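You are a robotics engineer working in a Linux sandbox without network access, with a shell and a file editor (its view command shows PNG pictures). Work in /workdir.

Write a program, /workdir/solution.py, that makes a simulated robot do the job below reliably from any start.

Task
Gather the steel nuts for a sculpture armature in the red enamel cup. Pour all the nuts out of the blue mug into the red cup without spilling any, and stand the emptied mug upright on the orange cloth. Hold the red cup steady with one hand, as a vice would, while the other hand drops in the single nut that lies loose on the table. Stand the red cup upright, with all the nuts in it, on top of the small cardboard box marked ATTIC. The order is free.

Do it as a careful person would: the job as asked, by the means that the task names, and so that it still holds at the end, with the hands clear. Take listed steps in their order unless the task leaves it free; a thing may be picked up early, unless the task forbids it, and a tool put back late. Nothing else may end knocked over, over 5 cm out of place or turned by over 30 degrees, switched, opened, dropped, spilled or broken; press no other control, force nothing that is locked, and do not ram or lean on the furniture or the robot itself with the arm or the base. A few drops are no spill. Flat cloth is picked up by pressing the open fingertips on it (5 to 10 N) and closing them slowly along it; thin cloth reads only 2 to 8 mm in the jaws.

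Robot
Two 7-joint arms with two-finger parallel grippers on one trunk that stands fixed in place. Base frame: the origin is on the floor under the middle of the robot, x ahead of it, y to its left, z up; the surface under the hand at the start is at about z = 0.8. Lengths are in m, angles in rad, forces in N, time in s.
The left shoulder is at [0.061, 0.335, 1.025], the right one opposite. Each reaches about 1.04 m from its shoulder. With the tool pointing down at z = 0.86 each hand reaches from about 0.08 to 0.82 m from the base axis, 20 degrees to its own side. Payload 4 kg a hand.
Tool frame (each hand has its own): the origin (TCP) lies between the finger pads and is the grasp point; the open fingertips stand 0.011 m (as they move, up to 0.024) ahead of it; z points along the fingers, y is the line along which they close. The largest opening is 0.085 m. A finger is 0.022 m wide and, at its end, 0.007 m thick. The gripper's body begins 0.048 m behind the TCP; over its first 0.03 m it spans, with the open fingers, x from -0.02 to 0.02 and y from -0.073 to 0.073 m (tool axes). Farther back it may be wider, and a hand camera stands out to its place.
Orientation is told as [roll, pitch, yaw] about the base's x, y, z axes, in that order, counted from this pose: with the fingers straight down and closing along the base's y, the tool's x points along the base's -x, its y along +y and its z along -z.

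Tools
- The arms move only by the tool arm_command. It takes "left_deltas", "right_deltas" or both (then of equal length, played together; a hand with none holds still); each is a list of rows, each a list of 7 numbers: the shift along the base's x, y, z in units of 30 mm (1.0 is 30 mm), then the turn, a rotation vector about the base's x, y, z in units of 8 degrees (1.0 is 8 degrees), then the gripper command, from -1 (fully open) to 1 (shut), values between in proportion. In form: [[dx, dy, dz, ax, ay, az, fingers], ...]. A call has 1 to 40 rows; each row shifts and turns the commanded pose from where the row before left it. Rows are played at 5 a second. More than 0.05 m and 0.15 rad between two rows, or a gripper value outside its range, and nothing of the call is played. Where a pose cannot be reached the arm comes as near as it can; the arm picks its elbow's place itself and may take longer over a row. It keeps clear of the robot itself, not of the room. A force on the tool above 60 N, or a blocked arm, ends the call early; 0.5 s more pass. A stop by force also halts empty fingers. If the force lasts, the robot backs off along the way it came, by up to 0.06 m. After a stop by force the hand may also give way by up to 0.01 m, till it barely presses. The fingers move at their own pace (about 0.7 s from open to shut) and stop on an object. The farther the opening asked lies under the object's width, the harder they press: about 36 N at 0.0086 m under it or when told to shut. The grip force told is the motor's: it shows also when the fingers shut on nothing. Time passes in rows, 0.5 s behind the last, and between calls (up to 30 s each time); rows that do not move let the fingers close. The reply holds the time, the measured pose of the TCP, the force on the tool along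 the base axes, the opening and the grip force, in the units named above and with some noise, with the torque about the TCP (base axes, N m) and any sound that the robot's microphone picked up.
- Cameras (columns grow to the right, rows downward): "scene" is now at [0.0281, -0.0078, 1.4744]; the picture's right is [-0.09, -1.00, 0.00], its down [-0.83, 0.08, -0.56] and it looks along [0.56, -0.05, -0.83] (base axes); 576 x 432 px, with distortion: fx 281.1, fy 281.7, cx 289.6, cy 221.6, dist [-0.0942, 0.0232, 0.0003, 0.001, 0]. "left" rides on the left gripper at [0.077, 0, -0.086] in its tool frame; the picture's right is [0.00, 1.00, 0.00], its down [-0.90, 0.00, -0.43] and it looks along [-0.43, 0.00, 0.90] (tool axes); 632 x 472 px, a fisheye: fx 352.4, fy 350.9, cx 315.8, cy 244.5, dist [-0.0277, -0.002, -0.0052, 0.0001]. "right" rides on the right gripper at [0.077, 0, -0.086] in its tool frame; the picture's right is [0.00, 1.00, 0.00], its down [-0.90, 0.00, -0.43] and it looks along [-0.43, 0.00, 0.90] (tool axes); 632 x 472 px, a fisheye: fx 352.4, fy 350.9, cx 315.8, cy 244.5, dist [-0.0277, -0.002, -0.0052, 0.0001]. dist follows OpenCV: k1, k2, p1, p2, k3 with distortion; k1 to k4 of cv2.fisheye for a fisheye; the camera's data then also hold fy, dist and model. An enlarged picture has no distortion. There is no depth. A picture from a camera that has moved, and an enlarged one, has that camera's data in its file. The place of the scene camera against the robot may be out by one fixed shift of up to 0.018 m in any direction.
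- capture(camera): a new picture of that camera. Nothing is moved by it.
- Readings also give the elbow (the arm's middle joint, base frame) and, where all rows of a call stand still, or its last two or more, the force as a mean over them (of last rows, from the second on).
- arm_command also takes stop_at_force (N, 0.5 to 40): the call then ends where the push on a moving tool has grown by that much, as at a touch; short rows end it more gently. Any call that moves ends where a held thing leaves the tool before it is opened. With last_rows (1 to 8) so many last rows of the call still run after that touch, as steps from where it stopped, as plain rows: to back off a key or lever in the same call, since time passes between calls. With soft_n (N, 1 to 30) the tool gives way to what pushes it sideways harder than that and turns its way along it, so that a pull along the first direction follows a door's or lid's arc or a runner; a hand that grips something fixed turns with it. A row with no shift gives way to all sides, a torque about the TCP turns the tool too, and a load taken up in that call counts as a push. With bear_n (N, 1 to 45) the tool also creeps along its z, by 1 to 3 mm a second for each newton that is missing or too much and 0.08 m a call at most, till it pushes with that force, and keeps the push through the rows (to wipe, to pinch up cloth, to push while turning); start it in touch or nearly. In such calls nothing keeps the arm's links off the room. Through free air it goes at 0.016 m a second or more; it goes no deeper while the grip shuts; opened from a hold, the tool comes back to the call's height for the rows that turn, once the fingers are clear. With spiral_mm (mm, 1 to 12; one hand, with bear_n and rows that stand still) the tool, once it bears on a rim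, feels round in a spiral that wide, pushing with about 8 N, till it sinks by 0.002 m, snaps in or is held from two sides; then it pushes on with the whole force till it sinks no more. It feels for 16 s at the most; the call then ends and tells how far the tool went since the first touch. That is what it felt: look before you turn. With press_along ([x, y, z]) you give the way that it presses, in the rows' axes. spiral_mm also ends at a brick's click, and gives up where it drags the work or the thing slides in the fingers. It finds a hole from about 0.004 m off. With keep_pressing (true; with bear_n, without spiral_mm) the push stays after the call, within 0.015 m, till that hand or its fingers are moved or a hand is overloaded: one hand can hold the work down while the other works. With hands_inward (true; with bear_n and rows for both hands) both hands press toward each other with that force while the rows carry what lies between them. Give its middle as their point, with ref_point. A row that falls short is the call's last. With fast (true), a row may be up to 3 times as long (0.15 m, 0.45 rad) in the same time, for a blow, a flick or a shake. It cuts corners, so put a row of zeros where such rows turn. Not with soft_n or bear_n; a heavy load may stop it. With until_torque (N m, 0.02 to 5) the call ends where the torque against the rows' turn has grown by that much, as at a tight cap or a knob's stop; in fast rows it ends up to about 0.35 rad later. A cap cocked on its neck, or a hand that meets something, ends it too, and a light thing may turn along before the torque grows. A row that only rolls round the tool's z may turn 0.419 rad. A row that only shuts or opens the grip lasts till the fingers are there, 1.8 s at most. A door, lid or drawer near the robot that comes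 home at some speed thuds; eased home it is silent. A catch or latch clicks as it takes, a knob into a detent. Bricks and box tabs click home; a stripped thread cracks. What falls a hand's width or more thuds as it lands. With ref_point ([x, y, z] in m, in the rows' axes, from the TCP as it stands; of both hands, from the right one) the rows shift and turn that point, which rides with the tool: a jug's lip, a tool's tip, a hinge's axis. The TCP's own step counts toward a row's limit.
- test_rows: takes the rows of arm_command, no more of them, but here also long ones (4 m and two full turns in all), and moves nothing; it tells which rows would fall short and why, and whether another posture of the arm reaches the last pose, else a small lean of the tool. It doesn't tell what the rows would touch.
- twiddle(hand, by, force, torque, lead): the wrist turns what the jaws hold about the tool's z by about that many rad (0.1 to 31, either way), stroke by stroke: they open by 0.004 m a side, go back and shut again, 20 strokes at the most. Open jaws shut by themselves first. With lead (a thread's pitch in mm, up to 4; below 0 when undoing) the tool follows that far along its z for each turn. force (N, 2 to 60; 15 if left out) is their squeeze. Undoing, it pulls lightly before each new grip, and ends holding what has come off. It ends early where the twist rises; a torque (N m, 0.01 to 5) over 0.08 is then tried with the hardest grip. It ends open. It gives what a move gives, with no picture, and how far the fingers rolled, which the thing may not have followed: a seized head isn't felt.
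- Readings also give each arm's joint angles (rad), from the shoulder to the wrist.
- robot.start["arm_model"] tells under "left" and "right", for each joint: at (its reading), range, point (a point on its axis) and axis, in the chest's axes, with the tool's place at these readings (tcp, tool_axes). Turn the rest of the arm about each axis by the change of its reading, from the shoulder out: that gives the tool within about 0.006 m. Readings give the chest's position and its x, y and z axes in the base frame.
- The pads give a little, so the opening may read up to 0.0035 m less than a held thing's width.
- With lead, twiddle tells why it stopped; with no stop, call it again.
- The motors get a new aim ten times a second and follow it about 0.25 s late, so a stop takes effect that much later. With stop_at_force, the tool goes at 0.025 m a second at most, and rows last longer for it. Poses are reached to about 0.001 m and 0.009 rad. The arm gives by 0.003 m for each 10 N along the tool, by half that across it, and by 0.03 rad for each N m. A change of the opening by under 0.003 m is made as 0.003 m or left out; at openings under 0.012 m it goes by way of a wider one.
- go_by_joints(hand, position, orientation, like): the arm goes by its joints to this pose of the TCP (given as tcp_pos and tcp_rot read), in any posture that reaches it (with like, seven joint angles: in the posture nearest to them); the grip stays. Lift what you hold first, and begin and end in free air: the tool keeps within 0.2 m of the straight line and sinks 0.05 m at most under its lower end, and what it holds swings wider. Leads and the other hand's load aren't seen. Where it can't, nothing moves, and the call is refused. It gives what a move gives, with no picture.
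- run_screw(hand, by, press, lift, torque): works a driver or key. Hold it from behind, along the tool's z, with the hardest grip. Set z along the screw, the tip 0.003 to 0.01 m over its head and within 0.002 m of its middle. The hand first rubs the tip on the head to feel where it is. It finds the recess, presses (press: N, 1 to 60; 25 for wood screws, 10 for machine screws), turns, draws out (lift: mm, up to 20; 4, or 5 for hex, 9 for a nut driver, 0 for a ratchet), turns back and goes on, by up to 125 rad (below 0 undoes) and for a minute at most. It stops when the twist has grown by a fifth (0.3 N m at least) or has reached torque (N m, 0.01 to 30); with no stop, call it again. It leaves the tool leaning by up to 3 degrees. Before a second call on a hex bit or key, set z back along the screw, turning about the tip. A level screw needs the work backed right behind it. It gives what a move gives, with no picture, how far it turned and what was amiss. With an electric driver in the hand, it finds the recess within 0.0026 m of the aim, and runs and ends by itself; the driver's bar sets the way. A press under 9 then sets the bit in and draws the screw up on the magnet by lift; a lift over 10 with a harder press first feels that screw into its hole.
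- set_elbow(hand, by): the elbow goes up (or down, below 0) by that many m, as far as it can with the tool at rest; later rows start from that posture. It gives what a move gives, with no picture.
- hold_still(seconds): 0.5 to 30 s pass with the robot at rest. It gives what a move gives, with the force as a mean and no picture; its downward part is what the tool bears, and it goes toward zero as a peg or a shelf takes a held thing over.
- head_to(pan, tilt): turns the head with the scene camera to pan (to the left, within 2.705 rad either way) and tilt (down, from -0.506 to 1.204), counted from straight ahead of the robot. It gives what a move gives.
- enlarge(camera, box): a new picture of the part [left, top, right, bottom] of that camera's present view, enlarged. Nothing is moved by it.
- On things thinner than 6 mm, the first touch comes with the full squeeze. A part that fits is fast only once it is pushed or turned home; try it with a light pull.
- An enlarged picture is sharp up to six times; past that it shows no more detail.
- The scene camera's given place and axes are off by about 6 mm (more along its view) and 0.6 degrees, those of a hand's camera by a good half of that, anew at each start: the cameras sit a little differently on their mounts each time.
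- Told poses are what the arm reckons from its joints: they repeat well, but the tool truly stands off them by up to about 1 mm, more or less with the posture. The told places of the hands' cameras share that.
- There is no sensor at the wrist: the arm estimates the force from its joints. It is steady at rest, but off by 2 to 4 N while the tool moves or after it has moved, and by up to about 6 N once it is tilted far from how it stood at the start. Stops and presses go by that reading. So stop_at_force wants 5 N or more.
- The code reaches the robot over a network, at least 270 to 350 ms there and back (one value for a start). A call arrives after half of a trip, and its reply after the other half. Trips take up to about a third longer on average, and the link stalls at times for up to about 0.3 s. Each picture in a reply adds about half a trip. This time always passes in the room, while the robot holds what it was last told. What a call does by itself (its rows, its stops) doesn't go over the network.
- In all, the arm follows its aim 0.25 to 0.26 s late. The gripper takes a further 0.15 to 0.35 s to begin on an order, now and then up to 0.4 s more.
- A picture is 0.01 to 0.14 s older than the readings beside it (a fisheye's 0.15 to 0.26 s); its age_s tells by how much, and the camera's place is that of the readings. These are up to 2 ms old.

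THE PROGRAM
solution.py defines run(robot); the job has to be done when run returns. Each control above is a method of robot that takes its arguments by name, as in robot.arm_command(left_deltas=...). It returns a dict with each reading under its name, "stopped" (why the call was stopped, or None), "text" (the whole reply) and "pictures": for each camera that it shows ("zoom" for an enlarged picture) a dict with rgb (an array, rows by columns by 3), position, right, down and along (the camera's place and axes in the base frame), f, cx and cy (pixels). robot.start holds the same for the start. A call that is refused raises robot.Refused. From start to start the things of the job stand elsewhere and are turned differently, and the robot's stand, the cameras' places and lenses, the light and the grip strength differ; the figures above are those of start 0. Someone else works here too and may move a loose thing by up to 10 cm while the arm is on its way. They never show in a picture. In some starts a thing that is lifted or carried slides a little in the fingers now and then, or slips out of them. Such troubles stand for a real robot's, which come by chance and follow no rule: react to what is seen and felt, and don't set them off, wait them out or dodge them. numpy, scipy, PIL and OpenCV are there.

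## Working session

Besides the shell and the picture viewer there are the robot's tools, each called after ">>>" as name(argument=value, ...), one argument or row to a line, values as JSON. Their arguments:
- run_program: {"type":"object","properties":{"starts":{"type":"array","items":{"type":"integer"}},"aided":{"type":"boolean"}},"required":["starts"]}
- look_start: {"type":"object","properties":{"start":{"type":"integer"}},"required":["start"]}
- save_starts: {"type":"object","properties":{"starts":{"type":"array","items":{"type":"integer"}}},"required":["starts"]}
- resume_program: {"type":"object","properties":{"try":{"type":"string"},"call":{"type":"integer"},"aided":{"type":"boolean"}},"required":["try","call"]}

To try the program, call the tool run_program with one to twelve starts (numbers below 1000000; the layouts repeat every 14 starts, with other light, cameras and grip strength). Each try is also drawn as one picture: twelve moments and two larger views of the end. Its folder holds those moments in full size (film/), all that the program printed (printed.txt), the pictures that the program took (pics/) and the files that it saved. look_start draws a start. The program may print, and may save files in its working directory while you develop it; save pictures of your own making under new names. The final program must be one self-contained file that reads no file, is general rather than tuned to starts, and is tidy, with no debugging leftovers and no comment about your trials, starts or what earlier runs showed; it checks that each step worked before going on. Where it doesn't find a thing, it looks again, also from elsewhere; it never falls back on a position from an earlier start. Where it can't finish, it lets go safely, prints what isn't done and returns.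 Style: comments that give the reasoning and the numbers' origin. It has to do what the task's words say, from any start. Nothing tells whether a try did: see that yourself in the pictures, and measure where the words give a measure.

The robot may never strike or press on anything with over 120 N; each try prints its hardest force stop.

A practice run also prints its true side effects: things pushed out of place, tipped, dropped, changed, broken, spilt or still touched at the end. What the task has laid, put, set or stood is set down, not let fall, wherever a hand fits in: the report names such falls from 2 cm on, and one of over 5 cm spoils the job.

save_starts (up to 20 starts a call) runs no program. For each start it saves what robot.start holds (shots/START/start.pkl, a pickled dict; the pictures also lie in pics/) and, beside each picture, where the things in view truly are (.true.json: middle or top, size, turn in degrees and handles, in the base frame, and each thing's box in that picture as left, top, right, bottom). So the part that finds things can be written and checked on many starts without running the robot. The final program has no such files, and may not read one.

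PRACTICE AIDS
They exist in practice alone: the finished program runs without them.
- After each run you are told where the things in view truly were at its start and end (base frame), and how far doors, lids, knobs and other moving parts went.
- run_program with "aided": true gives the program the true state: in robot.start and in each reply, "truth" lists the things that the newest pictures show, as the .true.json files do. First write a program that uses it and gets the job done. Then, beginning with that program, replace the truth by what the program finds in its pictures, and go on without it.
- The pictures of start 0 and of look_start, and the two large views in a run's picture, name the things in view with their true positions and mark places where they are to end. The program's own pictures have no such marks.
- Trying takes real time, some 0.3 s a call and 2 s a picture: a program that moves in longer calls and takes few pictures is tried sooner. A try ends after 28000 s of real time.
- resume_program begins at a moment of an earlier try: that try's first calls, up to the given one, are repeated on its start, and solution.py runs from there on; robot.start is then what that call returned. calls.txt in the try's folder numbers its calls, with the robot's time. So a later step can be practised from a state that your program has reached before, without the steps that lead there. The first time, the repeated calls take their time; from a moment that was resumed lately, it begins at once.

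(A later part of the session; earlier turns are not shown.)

>>> run_program(
  starts=[0],
  aided=true,
)

```text
start 0: the program ran to its end; ended at 24 s after 22 calls; force stops 0; side effects: none; picture: runs/002_start0/film.png
truly, at the start (base frame, m): mug middle [0.385, -0.032, 0.847], turned 90.0 degrees; enamel mug middle [0.352, 0.095, 0.84], turned -1.0 degrees; steel nut middle [0.385, -0.036, 0.811], turned 90.0 degrees; steel nut middle [0.385, -0.064, 0.811], turned 90.0 degrees; duster middle [0.627, -0.098, 0.801], its own corners [[0.722, -0.185, 0.801], [0.715, -0.008, 0.801], [0.538, -0.014, 0.801], [0.544, -0.19, 0.801]], 100% lying open; steel nut middle [0.48, -0.06, 0.804], turned -118.0 degrees; stored box middle [0.733, 0.099, 0.85], turned 179.0 degrees; cash box key middle [0.535, -0.35, 0.901], turned 90.0 degrees; stuffed envelope middle [0.405, -0.25, 0.812], turned -90.0 degrees; cash box lock middle [0.535, -0.35, 0.877], turned to -0.0 degrees (shut 0.0, open 90.0); stuffed envelope middle [0.405, -0.25, 0.804], turned -90.0 degrees; cash box lid middle [0.588, -0.35, 0.878], turned to -0.0 degrees (shut 0.0, open 100.0); moisture meter switch middle [0.405, 0.293, 0.833], slid to 0.0 (shut 0.0, open 0.022); moisture meter middle [0.424, 0.252, 0.812], turned -70.0 degrees; cash box middle [0.59, -0.35, 0.83], turned -90.0 degrees
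truly, at the end (base frame, m): mug middle [0.385, -0.032, 0.847], turned 90.0 degrees; enamel mug middle [0.352, 0.095, 0.84], turned -1.0 degrees; steel nut middle [0.385, -0.036, 0.811], turned 90.0 degrees; steel nut middle [0.385, -0.064, 0.811], turned 90.0 degrees; duster middle [0.627, -0.098, 0.801], its own corners [[0.722, -0.185, 0.801], [0.715, -0.008, 0.801], [0.538, -0.014, 0.801], [0.544, -0.19, 0.801]], 100% lying open; steel nut middle [0.48, -0.06, 0.804], turned -118.0 degrees; stored box middle [0.733, 0.099, 0.85], turned 179.0 degrees; moisture meter switch middle [0.405, 0.293, 0.833], slid to 0.0 (shut 0.0, open 0.022); moisture meter middle [0.424, 0.252, 0.812], turned -70.0 degrees; stuffed envelope middle [0.405, -0.25, 0.812], turned -90.0 degrees; stuffed envelope middle [0.405, -0.25, 0.804], turned -90.0 degrees; cash box key middle [0.535, -0.35, 0.901], turned 90.0 degrees; cash box lid middle [0.588, -0.35, 0.878], turned to -0.0 degrees (shut 0.0, open 100.0); cash box middle [0.59, -0.35, 0.83], turned -90.0 degrees; stored box middle [0.685, 0.4, 0.85], turned -90.0 degrees
truly, parts that move: cash box lock turns from 0 (shut) to 90 (open) degrees: -0 at the start, -0 to -0 on the way, -0 at the end; cash box lid turns from 0 (shut) to 100 (open) degrees: -0 at the start, -0 to -0 on the way, -0 at the end; moisture meter switch slides from 0 (shut) to 22 (open) mm: 0 at the start, 0 to 0 on the way, 0 at the end
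.48, -0.06, 0.804], 'size': [0.022, 0.019, 0.009], 'yaw': -118.0, 'tilt': 0, 'foot_top_z': [0.8, 0.809]}, {'name': 'stored box', 'centre': [0.733, 0.099, 0.85], 'size': [0.22, 0.16, 0.1], 'yaw': 179.0, 'tilt': 0, 'foot_top_z': [0.8, 0.9]}, {'name': 'moisture meter switch', 'centre': [0.405, 0.293, 0.833], 'handles': [[0.405, 0.293, 0.836]], 'moves': 'slides', 'axis': [0.34, -0.94, 0.0], 'now': 0.0, 'shut_open': [0.0, 0.022]}, {'name': 'moisture meter', 'centre': [0.424, 0.252, 0.812], 'size': [0.136, 0.04, 0.024], 'yaw': -70.0, 'tilt': 0, 'foot_top_z': [0.8, 0.824]}, {'name': 'stuffed envelope', 'centre': [0.405, -0.25, 0.812], 'size': [0.22, 0.11, 0.008], 'yaw': -90.0, 'tilt': 0, 'foot_top_z': [0.808, 0.816]}, {'name': 'stuffed envelope', 'centre': [0.405, -0.25, 0.804], 'size': [0.22, 0.11, 0.008], 'yaw': -90.0, 'tilt': 0, 'foot_top_z': [0.8, 0.808]}, {'name': 'cash box key', 'centre': [0.535, -0.35, 0.901], 'size': [0.024, 0.004, 0.032], 'yaw': 90.0, 'tilt': 0, 'foot_top_z': [0.885, 0.917]}, {'name': 'cash box lid', 'centre': [0.588, -0.35, 0.878], 'handles': [[0.498, -0.35, 0.865]], 'moves': 'turns', 'axis': [0.0, 1.0, 0.0], 'pivot': [0.677, -0.35, 0.861], 'now': -0.0, 'shut_open': [0.0, 100.0]}, {'name': 'cash box', 'centre': [0.59, -0.35, 0.83], 'size': [0.25, 0.17, 0.06], 'yaw': -90.0, 'tilt': 0, 'foot_top_z': [0.8, 0.86]}, {'name': 'stored box', 'centre': [0.685, 0.4, 0.85], 'size': [0.22, 0.16, 0.1], 'yaw': -90.0, 'tilt': 0, 'foot_top_z': [0.8, 0.9]}], 'pictures': {}}
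left 1 t 22.4 err [ 0.     -0.0001 -0.0002] [ 0.005  0.003 -0.001] None [] [-0.677, 0.663, -0.325, 2.325, -0.969, 0.956, 2.838] [0.2571, 0.4961, 1.3582] [-2.1, -3.4, 3.4] real 4.0
time: 22.4
left_tcp_pos: [0.335, 0.1899, 0.8998]
left_tcp_rot: [0.006, 1.042, 1.575]
left_wrist_force: [-2.1, -3.4, 3.4]
left_moment: [0.66, -0.34, 0.28]
left_finger_gap: 0.0
left_gripper_force: 10.8
left_joint angles: [-0.677, 0.663, -0.325, 2.325, -0.969, 0.956, 2.838]
left_elbow: [0.2571, 0.4961, 1.3582]
right_tcp_pos: [0.3854, -0.1106, 0.9199]
right_tcp_rot: [-0.002, 0.871, -1.569]
right_wrist_force: [-0.6, -0.4, -0.5]
right_moment: [0.25, 0.04, -0.34]
right_finger_gap: 0.0853
right_gripper_force: 0.0
right_joint angles: [-0.524, 0.559, -0.632, 2.206, -0.962, 0.693, 2.374]
right_elbow: [0.247, -0.446, 1.3841]
left joints allow a turn about the tool's z of: [2.793, -6.283]
chest position: [-0.0, -0.0, 1.0249]
chest axes: [[1.0, 0.0, 0.0], [0.0, 1.0, 0.0], [0.0, 0.0, 1.0]]
head pan, tilt: [-0.093, 0.977]
```

```bash
cd /workdir; ls runs/002_start0 runs/002_start0/pics; cat runs/002_start0/calls.txt | cut -c1-200; sed -e "s/'truth': \[.*\], 'pictures'/ 'pictures'/" runs/002_start0/printed.txt | cut -c1-500 | head -90
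```

```text
runs/002_start0:
calls.txt
film
film.png
pics
printed.txt
solution.py

runs/002_start0/pics:
000_left.json
000_left.png
000_right.json
000_right.png
000_scene.json
000_scene.png
008_right.json
008_right.png
009_scene.json
009_scene.png
012_right.json
012_right.png
018_left.json
018_left.png
019_scene.json
019_scene.png
020_zoom.json
020_zoom.png
023_right.json
023_right.png
024_left.json
024_left.png
1 0.3 s test_rows
2 2.5 s arm_command
3 2.8 s test_rows
4 6.5 s arm_command
5 6.8 s test_rows
6 9.1 s arm_command
7 9.5 s capture
8 10.0 s capture
9 10.6 s test_rows
10 11.8 s arm_command
11 12.1 s capture
12 12.7 s test_rows
13 16.1 s arm_command
14 16.4 s test_rows
15 19.1 s arm_command
16 19.4 s capture
17 20.0 s capture
18 20.4 s enlarge
19 20.9 s test_rows
20 22.4 s arm_command
21 22.8 s capture
22 23.2 s capture
[{'name': 'mug', 'centre': [0.385, -0.032, 0.847], 'size': [0.116, 0.078, 0.095], 'yaw': 90.0, 'tilt': 0, 'foot_top_z': [0.8, 0.895], 'handles': [[0.385, 0.022, 0.855]]}, {'name': 'enamel mug', 'centre': [0.352, 0.095, 0.84], 'size': [0.118, 0.086, 0.08], 'yaw': -1.0, 'tilt': 0, 'foot_top_z': [0.8, 0.88], 'handles': [[0.409, 0.093, 0.851]]}]
TEST {'stopped': None, 'text': 'every row is in reach', 'every row is in reach': '',  'pictures': {}}
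left 6 t 2.5 err [-0.0002  0.0001  0.0004] [-0.002  0.002  0.   ] None [] [-0.072, -0.026, -0.159, 1.552, -0.007, 1.618, 3.056] [0.0481, 0.335, 1.445] [0.4, -1.9, 2.0] real 4.8
time: 2.5
left_tcp_pos: [0.3598, 0.3001, 1.1504]
left_tcp_rot: [-0.002, 0.002, 0.0]
left_wrist_force: [0.4, -1.9, 2.0]
left_moment: [0.56, -0.1, -0.01]
left_finger_gap: 0.0853
left_gripper_force: 0.0
left_joint angles: [-0.072, -0.026, -0.159, 1.552, -0.007, 1.618, 3.056]
left_elbow: [0.0481, 0.335, 1.445]
right_tcp_pos: [0.4343, -0.1506, 1.1413]
right_tcp_rot: [0.0, 0.0, 0.0]
right_wrist_force: [0.1, 0.1, 0.2]
right_moment: [-0.03, 0.04, 0.0]
right_finger_gap: 0.0853
right_gripper_force: 0.2
right_joint angles: [0.058, 0.288, -0.557, 1.258, 0.152, 1.635, 2.555]
right_elbow: [0.1772, -0.3299, 1.4288]
left joints allow a turn about the tool's z of: [0.0, -6.109]
chest position: [-0.0, -0.0, 1.0249]
chest axes: [[1.0, 0.0, 0.0], [0.0, 1.0, 0.0], [0.0, 0.0, 1.0]]
head pan, tilt: [-0.093, 0.977]
dict_keys(['stopped', 'text', 'time', 'left_tcp_pos', 'left_tcp_rot', 'left_wrist_force', 'left_moment', 'left_finger_gap', 'left_gripper_force', 'left_joint angles', 'left_elbow', 'right_tcp_pos', 'right_tcp_rot', 'right_wrist_force', 'right_moment', 'right_finger_gap', 'right_gripper_force', 'right_joint angles', 'right_elbow', "left joints allow a turn about the tool's z of", 'chest position', 'chest axes', 'head pan, tilt', 'truth', 'pictures'])
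TEST {'stopped': None, 'text': 'every row is in reach', 'every row is in reach': '',  'pictures': {}}
right 13 t 6.5 err [-0.0001 -0.0003  0.0008] [ 0.002 -0.004 -0.   ] None [] [0.215, 0.176, -0.342, 1.662, 0.061, 1.311, 1.002] [0.1311, -0.3199, 1.439] [1.5, 1.5, 2.4] real 7.1
TEST {'stopped': None, 'text': 'every row is in reach', 'every row is in reach': '',  'pictures': {}}
right 7 t 9.1 err [-0.0007 -0.0002 -0.0009] [-0.002 -0.002  0.001] None [] [-0.627, 0.44, -0.586, 2.157, -0.852, 0.899, 2.293] [0.199, -0.4379, 1.407] [0.4, -0.5, -0.1] real 5.4
dict_keys(['stopped', 'text', 'taken', 'truth', 'pictures']) taken
TEST {'stopped': None, 'text': 'every row is in reach', 'every row is in reach': '',  'pictures': {}}
right 2 t 11.8 err [ 0.0002 -0.0006 -0.0002] [-0.002  0.003  0.003] None [] [-0.524, 0.56, -0.63, 2.204, -0.96, 0.695, 2.372] [0.2479, -0.446, 1.383] [-0.3, -0.4, -0.1] real 3.7
TEST {'stopped': None, 'text': 'every row is in reach', 'every row is in reach': '',  'pictures': {}}
left 13 t 16.1 err [-0.0007 -0.0015 -0.0002] [0.007 0.003 0.005] None [] [0.04, -0.012, -0.347, 1.861, 0.002, 1.3, 1.178] [0.0529, 0.3362, 1.4461] [0.6, -1.7, 1.4] real 8.3
TEST {'stopped': None, 'text': 'every row is in reach', 'every row is in reach': '',  'pictures': {}}
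left 9 t 19.1 err [0.     0.0002 0.001 ] [-0.009 -0.007  0.005] None [] [-0.691, 0.67, -0.328, 2.332, -0.977, 0.96, 2.862] [0.2559, 0.5001, 1.3559] [0.1, -2.6, 2.7] real 6.2
{'position': array([ 0.0281, -0.0078,  1.4744]), 'right': array([-0.0927, -0.9957,  0.    ]), 'down': array([-0.8251,  0.0768, -0.5598]), 'along': array([ 0.5574, -0.0519, -0.8286]), 'f': 509.5, 'cx': 367.9, 'cy': 137.3, 'age_s': 0.091} (435, 576, 3)
TEST {'stopped': None, 'text': 'every row is in reach', 'every row is in reach': '',  'pictures': {}}
left 1 t 22.4 err [ 0.     -0.0001 -0.0002] [ 0.005  0.003 -0.001] None [] [-0.677, 0.663, -0.325, 2.325, -0.969, 0.956, 2.838] [0.2571, 0.4961, 1.3582] [-2.1, -3.4, 3.4] real 4.0
time: 22.4
left_tcp_pos: [0.335, 0.1899, 0.8998]
left_tcp_rot: [0.006, 1.042, 1.575]
left_wrist_force: [-2.1, -3.4, 3.4]
left_moment: [0.66, -0.34, 0.28]
left_finger_gap: 0.0
left_gripper_force: 10.8
left_joint angles: [-0.677, 0.663, -0.325, 2.325, -0.969, 0.956, 2.838]
left_elbow: [0.2571, 0.4961, 1.3582]
right_tcp_pos: [0.3854, -0.1106, 0.9199]
right_tcp_rot: [-0.002, 0.871, -1.569]
right_wrist_force: [-0.6, -0.4, -0.5]
right_moment: [0.25, 0.04, -0.34]
right_finger_gap: 0.0853
right_gripper_force: 0.0
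right_joint angles: [-0.524, 0.559, -0.632, 2.206, -0.962, 0.693, 2.374]
right_elbow: [0.247, -0.446, 1.3841]
left joints allow a turn about the tool's z of: [2.793, -6.283]
chest position: [-0.0, -0.0, 1.0249]
chest axes: [[1.0, 0.0, 0.0], [0.0, 1.0, 0.0], [0.0, 0.0, 1.0]]
head pan, tilt: [-0.093, 0.977]
```

View /workdir/runs/002_start0/film.png

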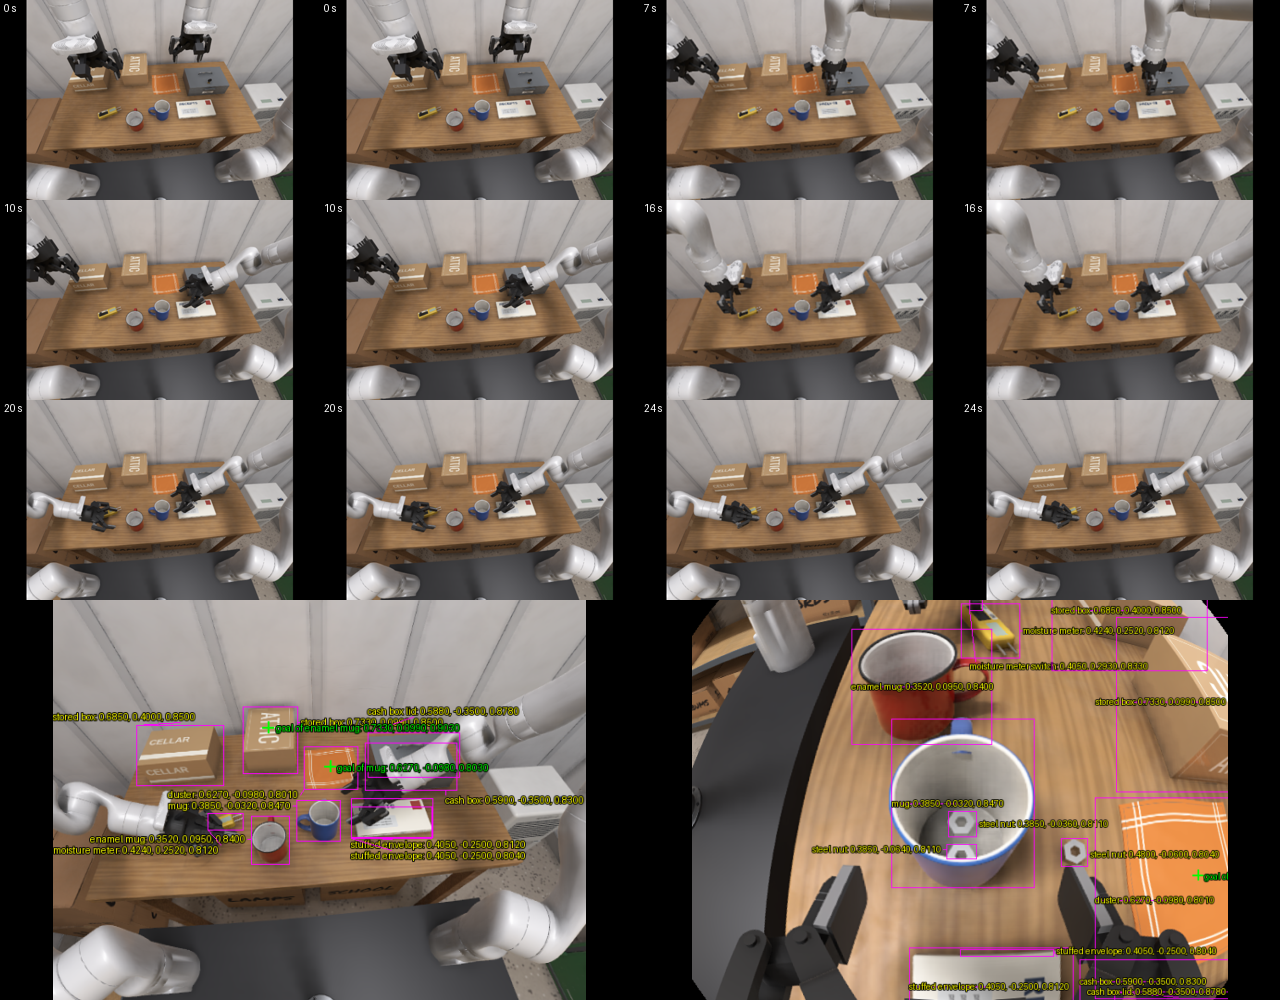

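```bash
cd /workdir; cat > dev/mont.py <<'E'
import sys, numpy as np
from PIL import Image, ImageDraw
def mont(files,out,cols=3,scale=1.0,labels=True):
    ims=[Image.open(f).convert('RGB') for f in files]
    ims=[i.resize((int(i.width*scale),int(i.height*scale)),Image.LANCZOS) for i in ims]
    w=max(i.width for i in ims);h=max(i.height for i in ims)
    rows=(len(ims)+cols-1)//cols
    M=Image.new('RGB',(w*min(cols,len(ims)),h*rows))
    for k,(i,f) in enumerate(zip(ims,files)):
        M.paste(i,(k%cols*w,k//cols*h))
        if labels: ImageDraw.Draw(M).text((k%cols*w+3,k//cols*h+3),'/'.join(f.split('/')[-3:]).replace('/pics','').replace('.png',''),fill=(0,255,0))
    M.save(out)
if __name__=='__main__':
    mont(sys.argv[4:],sys.argv[1],int(sys.argv[2]),float(sys.argv[3]))
E
P=runs/002_start0/pics; python3 dev/mont.py dev/m.png 2 1.3 $P/018_left.png $P/024_left.png $P/012_right.png $P/020_zoom.png
```

```text
(no output)
```

View /workdir/dev/m.png

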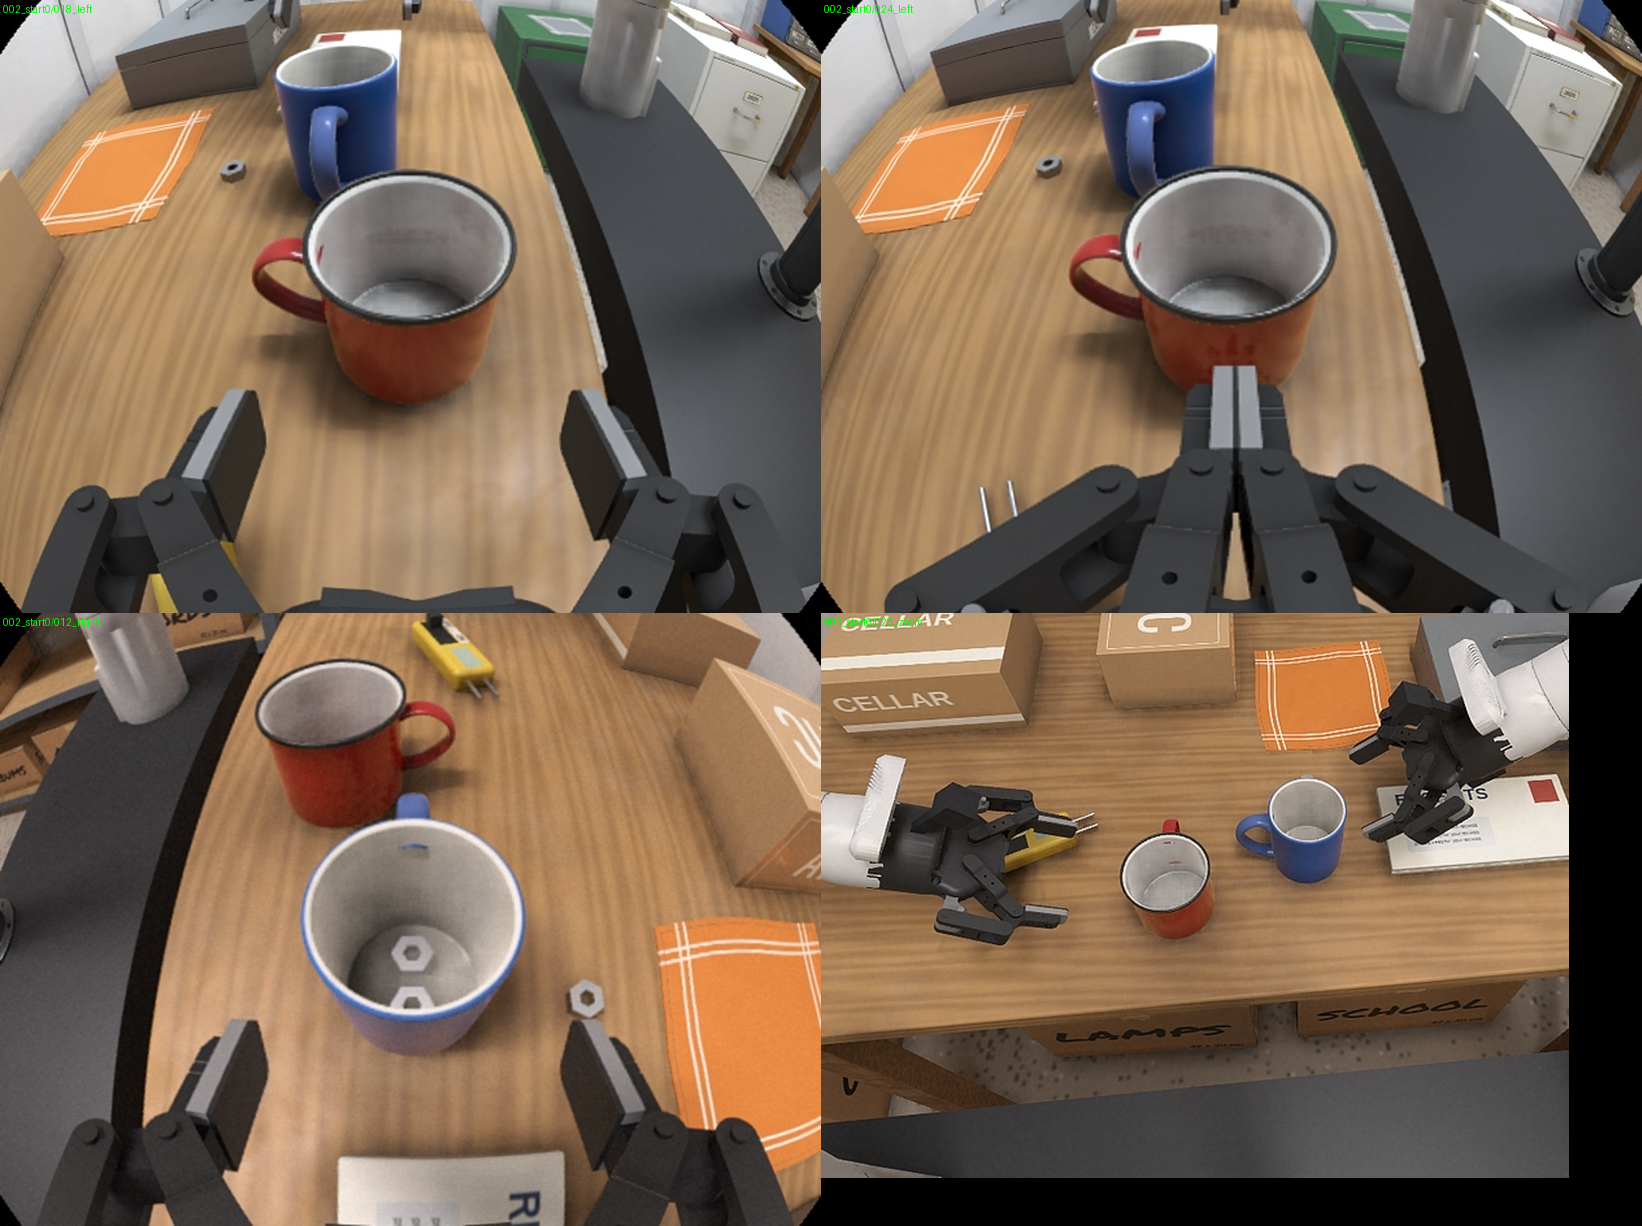

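```bash
cd /workdir; cat > dev/cam.py <<'E'
import json, numpy as np, cv2
from PIL import Image
def load(path):
    d=json.load(open(path.replace('.png','.json')))
    for k in ('position','right','down','along','dist'):
        if k in d: d[k]=np.array(d[k],float)
    d['rgb']=np.array(Image.open(path).convert('RGB'))
    return d
def project(p,P):
    q=(np.asarray(P,float)-p['position'])@np.array([p['right'],p['down'],p['along']]).T
    x,y,z=q[...,0],q[...,1],q[...,2]
    k=p.get('dist')
    if p.get('model')=='fisheye':
        r=np.hypot(x,y); t=np.arctan2(r,z)
        s=t*(1+k[0]*t**2+k[1]*t**4+k[2]*t**6+k[3]*t**8)/np.maximum(r,1e-9)
        u,v=x*s,y*s
    else:
        u,v=x/z,y/z
        if k is not None:
            r2=u*u+v*v; s=1+k[0]*r2+k[1]*r2**2+k[4]*r2**3
            u,v=u*s+2*k[2]*u*v+k[3]*(r2+2*u*u), v*s+k[2]*(r2+2*v*v)+2*k[3]*u*v
    return np.stack([p['cx']+p['f']*u,p['cy']+p.get('fy',p['f'])*v],-1)
E
cat > dev/t1.py <<'E'
import sys; sys.path.insert(0,'dev')
from cam import *
from scipy.spatial.transform import Rotation as Rot
import itertools
R0=np.diag([-1.,1,-1])
p=load('runs/002_start0/pics/020_zoom.png'); print({k:v for k,v in p.items() if k!='rgb'})
S=3
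im=cv2.resize(p['rgb'],None,fx=S,fy=S,interpolation=cv2.INTER_CUBIC)
boxes=[((-.011,.011),(.0425,.0495),(-.0265,.011)),((-.011,.011),(-.0495,-.0425),(-.0265,.011)),((-.02,.02),(-.073,.073),(-.078,-.048)),
((.06,.10),(-.018,.018),(-.118,-.08)),((.03,.075),(-.048,.048),(-.168,-.14)),((-.04,.04),(-.04,.04),(-.14,-.078))]
def draw(im,p,pos,rot,S,off=0):
  R=Rot.from_euler('xyz',rot).as_matrix()@R0
  for b in boxes:
    C=np.array(list(itertools.product(*b)))
    uv=(project(p,C@R.T+pos+off)+.5)*S-.5
    for i in range(8):
        for j in (1,2,4):
            if i&j==0: cv2.line(im,tuple(uv[i].astype(int)),tuple(uv[i|j].astype(int)),(0,255,0),1)
draw(im,p,[0.335,0.1899,0.8998],[0.006,1.042,1.575],S)
draw(im,p,[0.3854,-0.1106,0.9199],[-0.002,0.871,-1.569],S)
Image.fromarray(im[:900]).save('dev/m.png')
E
python3 dev/t1.py
```

```text
{'position': array([ 0.0281, -0.0078,  1.4744]), 'right': array([-0.0927, -0.9957,  0.    ]), 'down': array([-0.8251,  0.0768, -0.5598]), 'along': array([ 0.5574, -0.0519, -0.8286]), 'f': 509.5, 'cx': 367.9, 'cy': 137.3, 'age_s': 0.091}
```

View /workdir/dev/m.png

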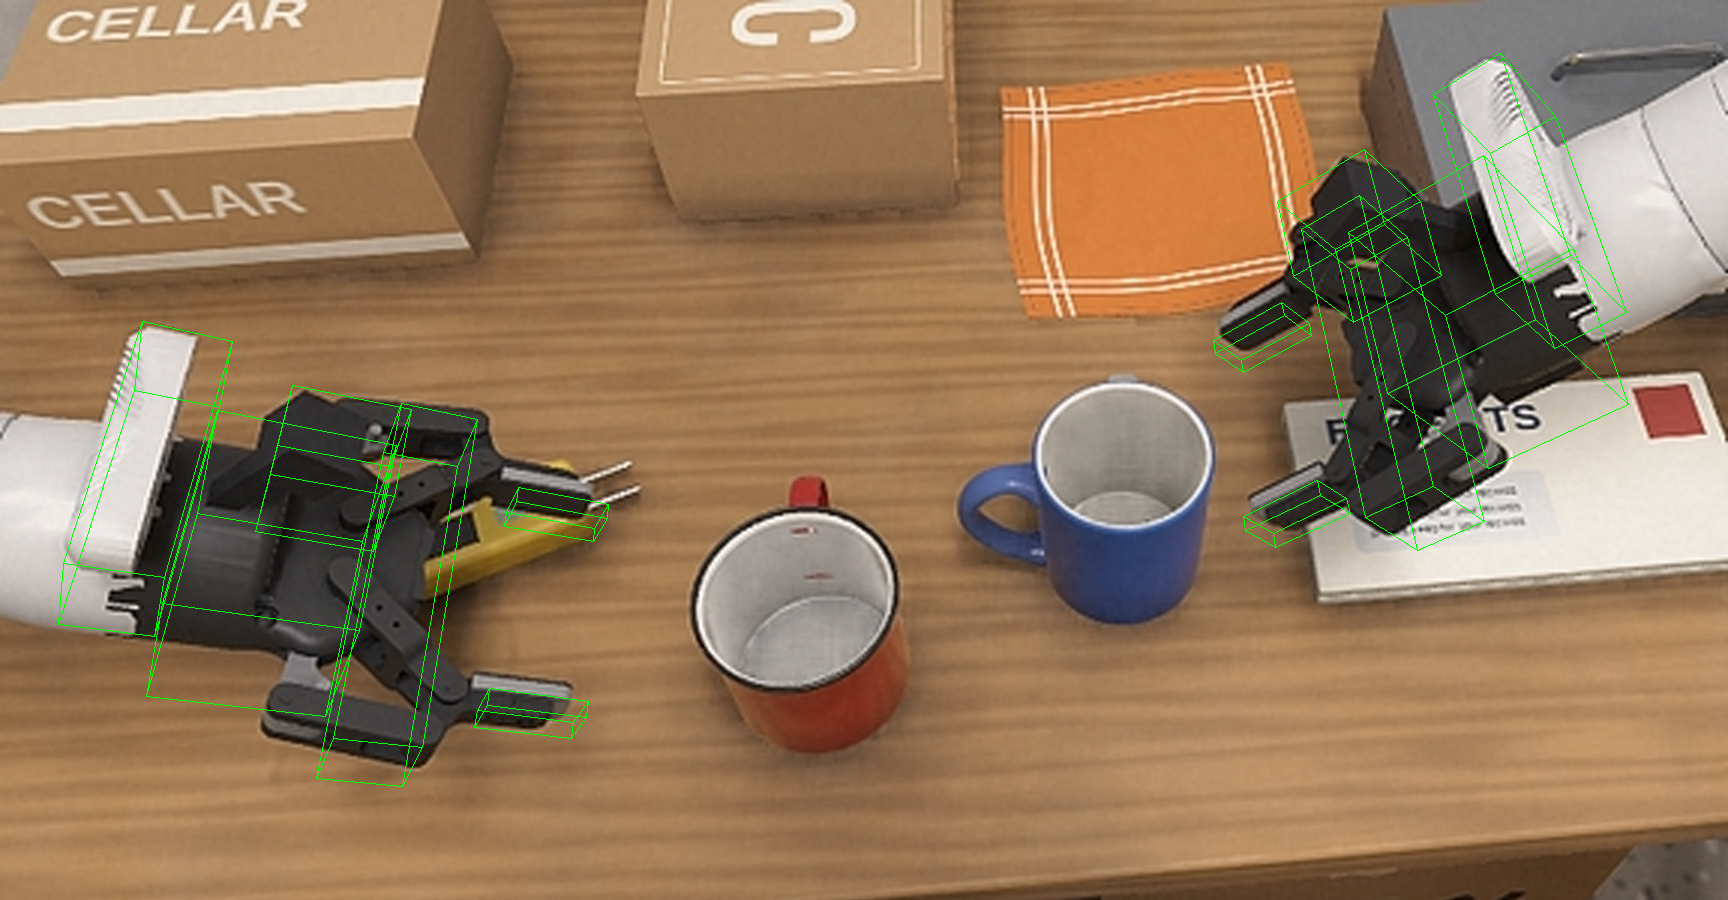

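```bash
cd /workdir; cat > solution.py <<'E'
import numpy as np, time
from scipy.spatial.transform import Rotation as Rot
R0=np.diag([-1.,1,-1])
def Rz(d): return Rot.from_euler('z',d,degrees=True).as_matrix()
def Ry(d): return Rot.from_euler('y',d,degrees=True).as_matrix()
def pose(r,h): return np.array(r[h+'_tcp_pos']), Rot.from_euler('xyz',r[h+'_tcp_rot']).as_matrix()@R0
def frame(az,down,flip=False):
    a,d=np.radians([az,down])
    z=np.array([np.cos(a)*np.cos(d),np.sin(a)*np.cos(d),-np.sin(d)])
    x=np.array([np.cos(a)*np.sin(d),np.sin(a)*np.sin(d),np.cos(d)])
    if flip:x=-x
    return np.c_[x,np.cross(z,x),z]
def run(robot):
    r=robot.start
    T={}
    for t in r['truth']: T.setdefault(t['name'],[]).append(t)
    def body(t,o):
        y=np.radians(t['yaw']); return np.array(t['centre'][:2])-o*np.array([np.cos(y),np.sin(y)])
    mug=np.r_[body(T['mug'][0],.019),.8]; cup=np.r_[body(T['enamel mug'][0],.016),.8]
    cloth=np.array(T['duster'][0]['centre'])
    def go(h,ps,g=-1,v=0.03,w=0.13,**kw):
        nonlocal r
        p0,Ra=pose(r,h); rw=[]
        for p,R in ps:
            dp=np.array(p)-p0; rv=Rot.from_matrix(R@Ra.T).as_rotvec()
            n=int(max(1,np.ceil(np.linalg.norm(dp)/v),np.ceil(np.linalg.norm(rv)/w)))
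            rw+=[list(dp/n/0.03)+list(np.degrees(rv)/n/8)+[g]]*n
            p0,Ra=np.array(p),R
        for i in range(0,len(rw),40):
            r=robot.arm_command(**{h+'_deltas':rw[i:i+40]},**kw)
            if r['stopped']: break
        q,Q=pose(r,h)
        print(h,len(rw),'t',r['time'],'err',np.round(q-p,4),np.round(Rot.from_matrix(Q@R.T).as_rotvec(),3),r['stopped'],r[h+'_joint angles'],'F',r[h+'_wrist_force'],'gap',r[h+'_finger_gap'],r[h+'_gripper_force'],[k for k in r if 'sound' in k or 'hear' in k])
    def look(c):
        x=robot.capture(camera=c)
        print('   ',[(t['name'],t['centre'],t.get('tilt')) for t in x['truth'] if t['name'] in('mug','steel nut','enamel mug')])
    go('left',[(cup+[0.05,0.22,0.3],frame(0,90,True))])
    G=frame(90,25); g=np.array([0,0,.095-.024])-.003*G[:,2]
    go('right',[(mug+g-0.09*G[:,2]+[0,0,.1],frame(90,70)),(mug+g-0.09*G[:,2],G)])
    look('right')
    go('right',[(mug+g-0.04*G[:,2],G)],v=.015)
    look('right')
    go('right',[(mug+g,G)],v=.01)
    look('right')
    go('right',[(mug+g,G)],1)
    look('right')
    go('right',[(mug+g+[0,0,.03],G)],1,v=.01)
    look('right')
    l=90+65
    def pour(h,th,back,z):
        M=Rz(h)@Ry(th)@Rz(-l); lip=Rz(l)@[.039,0,.095]
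        L=cup+Rz(h)@[-back,0,z]
        return L+M@(g-lip),M@G
    go('right',[pour(180,0,.06,.13),pour(190,30,.04,.135),pour(200,60,.022,.12)],1,v=.02,w=.1)
    look('right')
    for th,z in [(80,.105),(95,.097),(105,.097),(112,.097),(119,.097),(126,.097),(133,.097),(140,.097)]:
        go('right',[pour(205,th,.018,z)],1,v=.01,w=.05)
        print(th); look('right')
        if th in(112,140): robot.enlarge(camera='scene',box=[150,150,400,337]); print(r['text'])
    go('right',[pour(205,90,.018,.11),pour(200,60,.022,.12),pour(190,30,.04,.135),pour(180,0,.06,.13)],1)
    M=Rz(-70)
    go('right',[(cloth+[-.2,0,.13]+M@g,M@G),(cloth+[0,0,.02]+M@g,M@G)],1)
    look('right')
    go('right',[(cloth+[0,0,-.01]+M@g,M@G)],1,v=.004,stop_at_force=6)
    print(r['text'])
    go('right',[pose(r,'right')],-1)
    p,R=pose(r,'right')
    go('right',[(p-.08*R[:,2],R),(p-.08*R[:,2]+[0,0,.1],R)],-1)
    look('right'); look('left')
E
```

```text
(no output)
```

>>> run_program(
  starts=[0],
  aided=true,
)

```text
start 0: the program ran to its end; ended at 68 s after 40 calls; force stops 0; side effects: none; picture: runs/003_start0/film.png
truly, at the start (base frame, m): mug middle [0.385, -0.032, 0.847], turned 90.0 degrees; enamel mug middle [0.352, 0.095, 0.84], turned -1.0 degrees; steel nut middle [0.385, -0.036, 0.811], turned 90.0 degrees; steel nut middle [0.385, -0.064, 0.811], turned 90.0 degrees; duster middle [0.627, -0.098, 0.801], its own corners [[0.722, -0.185, 0.801], [0.715, -0.008, 0.801], [0.538, -0.014, 0.801], [0.544, -0.19, 0.801]], 100% lying open; steel nut middle [0.48, -0.06, 0.804], turned -118.0 degrees; stored box middle [0.733, 0.099, 0.85], turned 179.0 degrees; cash box key middle [0.535, -0.35, 0.901], turned 90.0 degrees; stuffed envelope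 middle [0.405, -0.25, 0.812], turned -90.0 degrees; cash box lock middle [0.535, -0.35, 0.877], turned to -0.0 degrees (shut 0.0, open 90.0); stuffed envelope middle [0.405, -0.25, 0.804], turned -90.0 degrees; cash box lid middle [0.588, -0.35, 0.878], turned to -0.0 degrees (shut 0.0, open 100.0); moisture meter switch middle [0.405, 0.293, 0.833], slid to 0.0 (shut 0.0, open 0.022); moisture meter middle [0.424, 0.252, 0.812], turned -70.0 degrees; cash box middle [0.59, -0.35, 0.83], turned -90.0 degrees
truly, at the end (base frame, m): mug middle [0.626, -0.082, 0.848], turned 23.0 degrees; enamel mug middle [0.353, 0.116, 0.84], turned 32.0 degrees; steel nut middle [0.347, 0.119, 0.808], turned 30.0 degrees; steel nut middle [0.327, 0.122, 0.814], turned 132.0 degrees; duster middle [0.627, -0.098, 0.801], its own corners [[0.722, -0.185, 0.801], [0.715, -0.008, 0.801], [0.538, -0.014, 0.801], [0.544, -0.19, 0.801]], 100% lying open; steel nut middle [0.48, -0.06, 0.804], turned -118.0 degrees; stored box middle [0.733, 0.099, 0.85], turned 179.0 degrees; cash box key middle [0.535, -0.35, 0.901], turned 90.0 degrees; cash box lock middle [0.535, -0.35, 0.877], turned to -0.0 degrees (shut 0.0, open 90.0); cash box lid middle [0.588, -0.35, 0.878], turned to -0.0 degrees (shut 0.0, open 100.0); stuffed envelope middle [0.405, -0.25, 0.812], turned -90.0 degrees; moisture meter switch middle [0.405, 0.293, 0.833], slid to 0.0 (shut 0.0, open 0.022); stuffed envelope middle [0.405, -0.25, 0.804], turned -90.0 degrees; moisture meter middle [0.424, 0.252, 0.812], turned -70.0 degrees; cash box middle [0.59, -0.35, 0.83], turned -90.0 degrees; stored box middle [0.685, 0.4, 0.85], turned -90.0 degrees
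truly, parts that move: cash box lock turns from 0 (shut) to 90 (open) degrees: -0 at the start, -0 to -0 on the way, -0 at the end; cash box lid turns from 0 (shut) to 100 (open) degrees: -0 at the start, -0 to -0 on the way, -0 at the end; moisture meter switch slides from 0 (shut) to 22 (open) mm: 0 at the start, 0 to 0 on the way, 0 at the end
ne [-0.288, 1.527, -1.511, 1.55, 0.513, 0.812, 1.21] F [-0.5, -1.2, -3.4] gap 0.0772 35.4 []
right 21 t 50.0 err [-0.1948  0.0711  0.074 ] [0.005 0.003 0.631] None [-0.454, 0.742, -1.103, 2.527, 0.106, -0.726, 0.689] F [-0.6, 0.3, -3.7] gap 0.0772 36.2 []
    [('mug', [0.442, -0.009, 0.943], 0), ('enamel mug', [0.353, 0.116, 0.84], 0), ('steel nut', [0.347, 0.119, 0.808], 180), ('steel nut', [0.327, 0.122, 0.814], 90), ('steel nut', [0.48, -0.06, 0.804], 0)]
right 59 t 63.3 err [-0.0189  0.0079  0.0097] [ 0.001 -0.001  0.059] stopped in row 15 (right hand): the force on the tool changed by as much as was asked; the commanded pose now lies on the row's line, as far along as the tool got [-0.141, 1.018, -0.789, 2.281, -0.229, -1.182, 0.707] F [0.2, 0.3, 1.2] gap 0.0772 35.5 []
time: 63.3
left_tcp_pos: [0.3863, 0.3155, 1.1001]
left_tcp_rot: [0.0, 0.002, -0.002]
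left_wrist_force: [0.2, -1.3, 0.6]
left_moment: [0.29, 0.02, 0.1]
left_finger_gap: 0.0853
left_gripper_force: 0.1
left_joint angles: [-0.574, 0.065, -0.653, 1.634, 0.038, 1.459, 3.06]
left_elbow: [0.0761, 0.348, 1.445]
right_tcp_pos: [0.6055, -0.091, 0.873]
right_tcp_rot: [-0.002, 1.136, -2.735]
right_wrist_force: [0.2, 0.3, 1.2]
right_moment: [-0.29, 0.21, -0.29]
right_finger_gap: 0.0772
right_gripper_force: 35.5
right_joint angles: [-0.141, 1.018, -0.789, 2.281, -0.229, -1.182, 0.707]
right_elbow: [0.4111, -0.387, 1.25]
right joints allow a turn about the tool's z of: [5.236, -5.411]
chest position: [-0.0, -0.0, 1.0249]
chest axes: [[1.0, 0.0, 0.0], [0.0, 1.0, 0.0], [0.0, 0.0, 1.0]]
head pan, tilt: [-0.093, 0.977]
stopped in row 15 (right hand): the force on the tool changed by as much as was asked; the commanded pose now lies on the row's line, as far along as the tool got
right 1 t 64.8 err [-0.001   0.0002 -0.0023] [-0.     0.002 -0.   ] None [-0.138, 1.023, -0.787, 2.283, -0.225, -1.189, 0.707] F [0.5, 1.6, 0.9] gap 0.0853 0.1 []
right 7 t 67.0 err [ 0.0003 -0.0002  0.0011] [-0.001 -0.     0.   ] None [-0.358, 0.517, -1.026, 2.433, -0.461, -0.869, 0.642] F [0.8, 1.2, 0.1] gap 0.0853 0.0 []
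    [('mug', [0.626, -0.082, 0.848], 0), ('enamel mug', [0.353, 0.116, 0.84], 0), ('steel nut', [0.347, 0.119, 0.808], 180), ('steel nut', [0.327, 0.122, 0.814], 90), ('steel nut', [0.48, -0.06, 0.804], 0)]
    [('mug', [0.626, -0.082, 0.848], 0), ('enamel mug', [0.353, 0.116, 0.84], 0), ('steel nut', [0.347, 0.119, 0.808], 180), ('steel nut', [0.327, 0.122, 0.814], 90), ('steel nut', [0.48, -0.06, 0.804], 0)]
```

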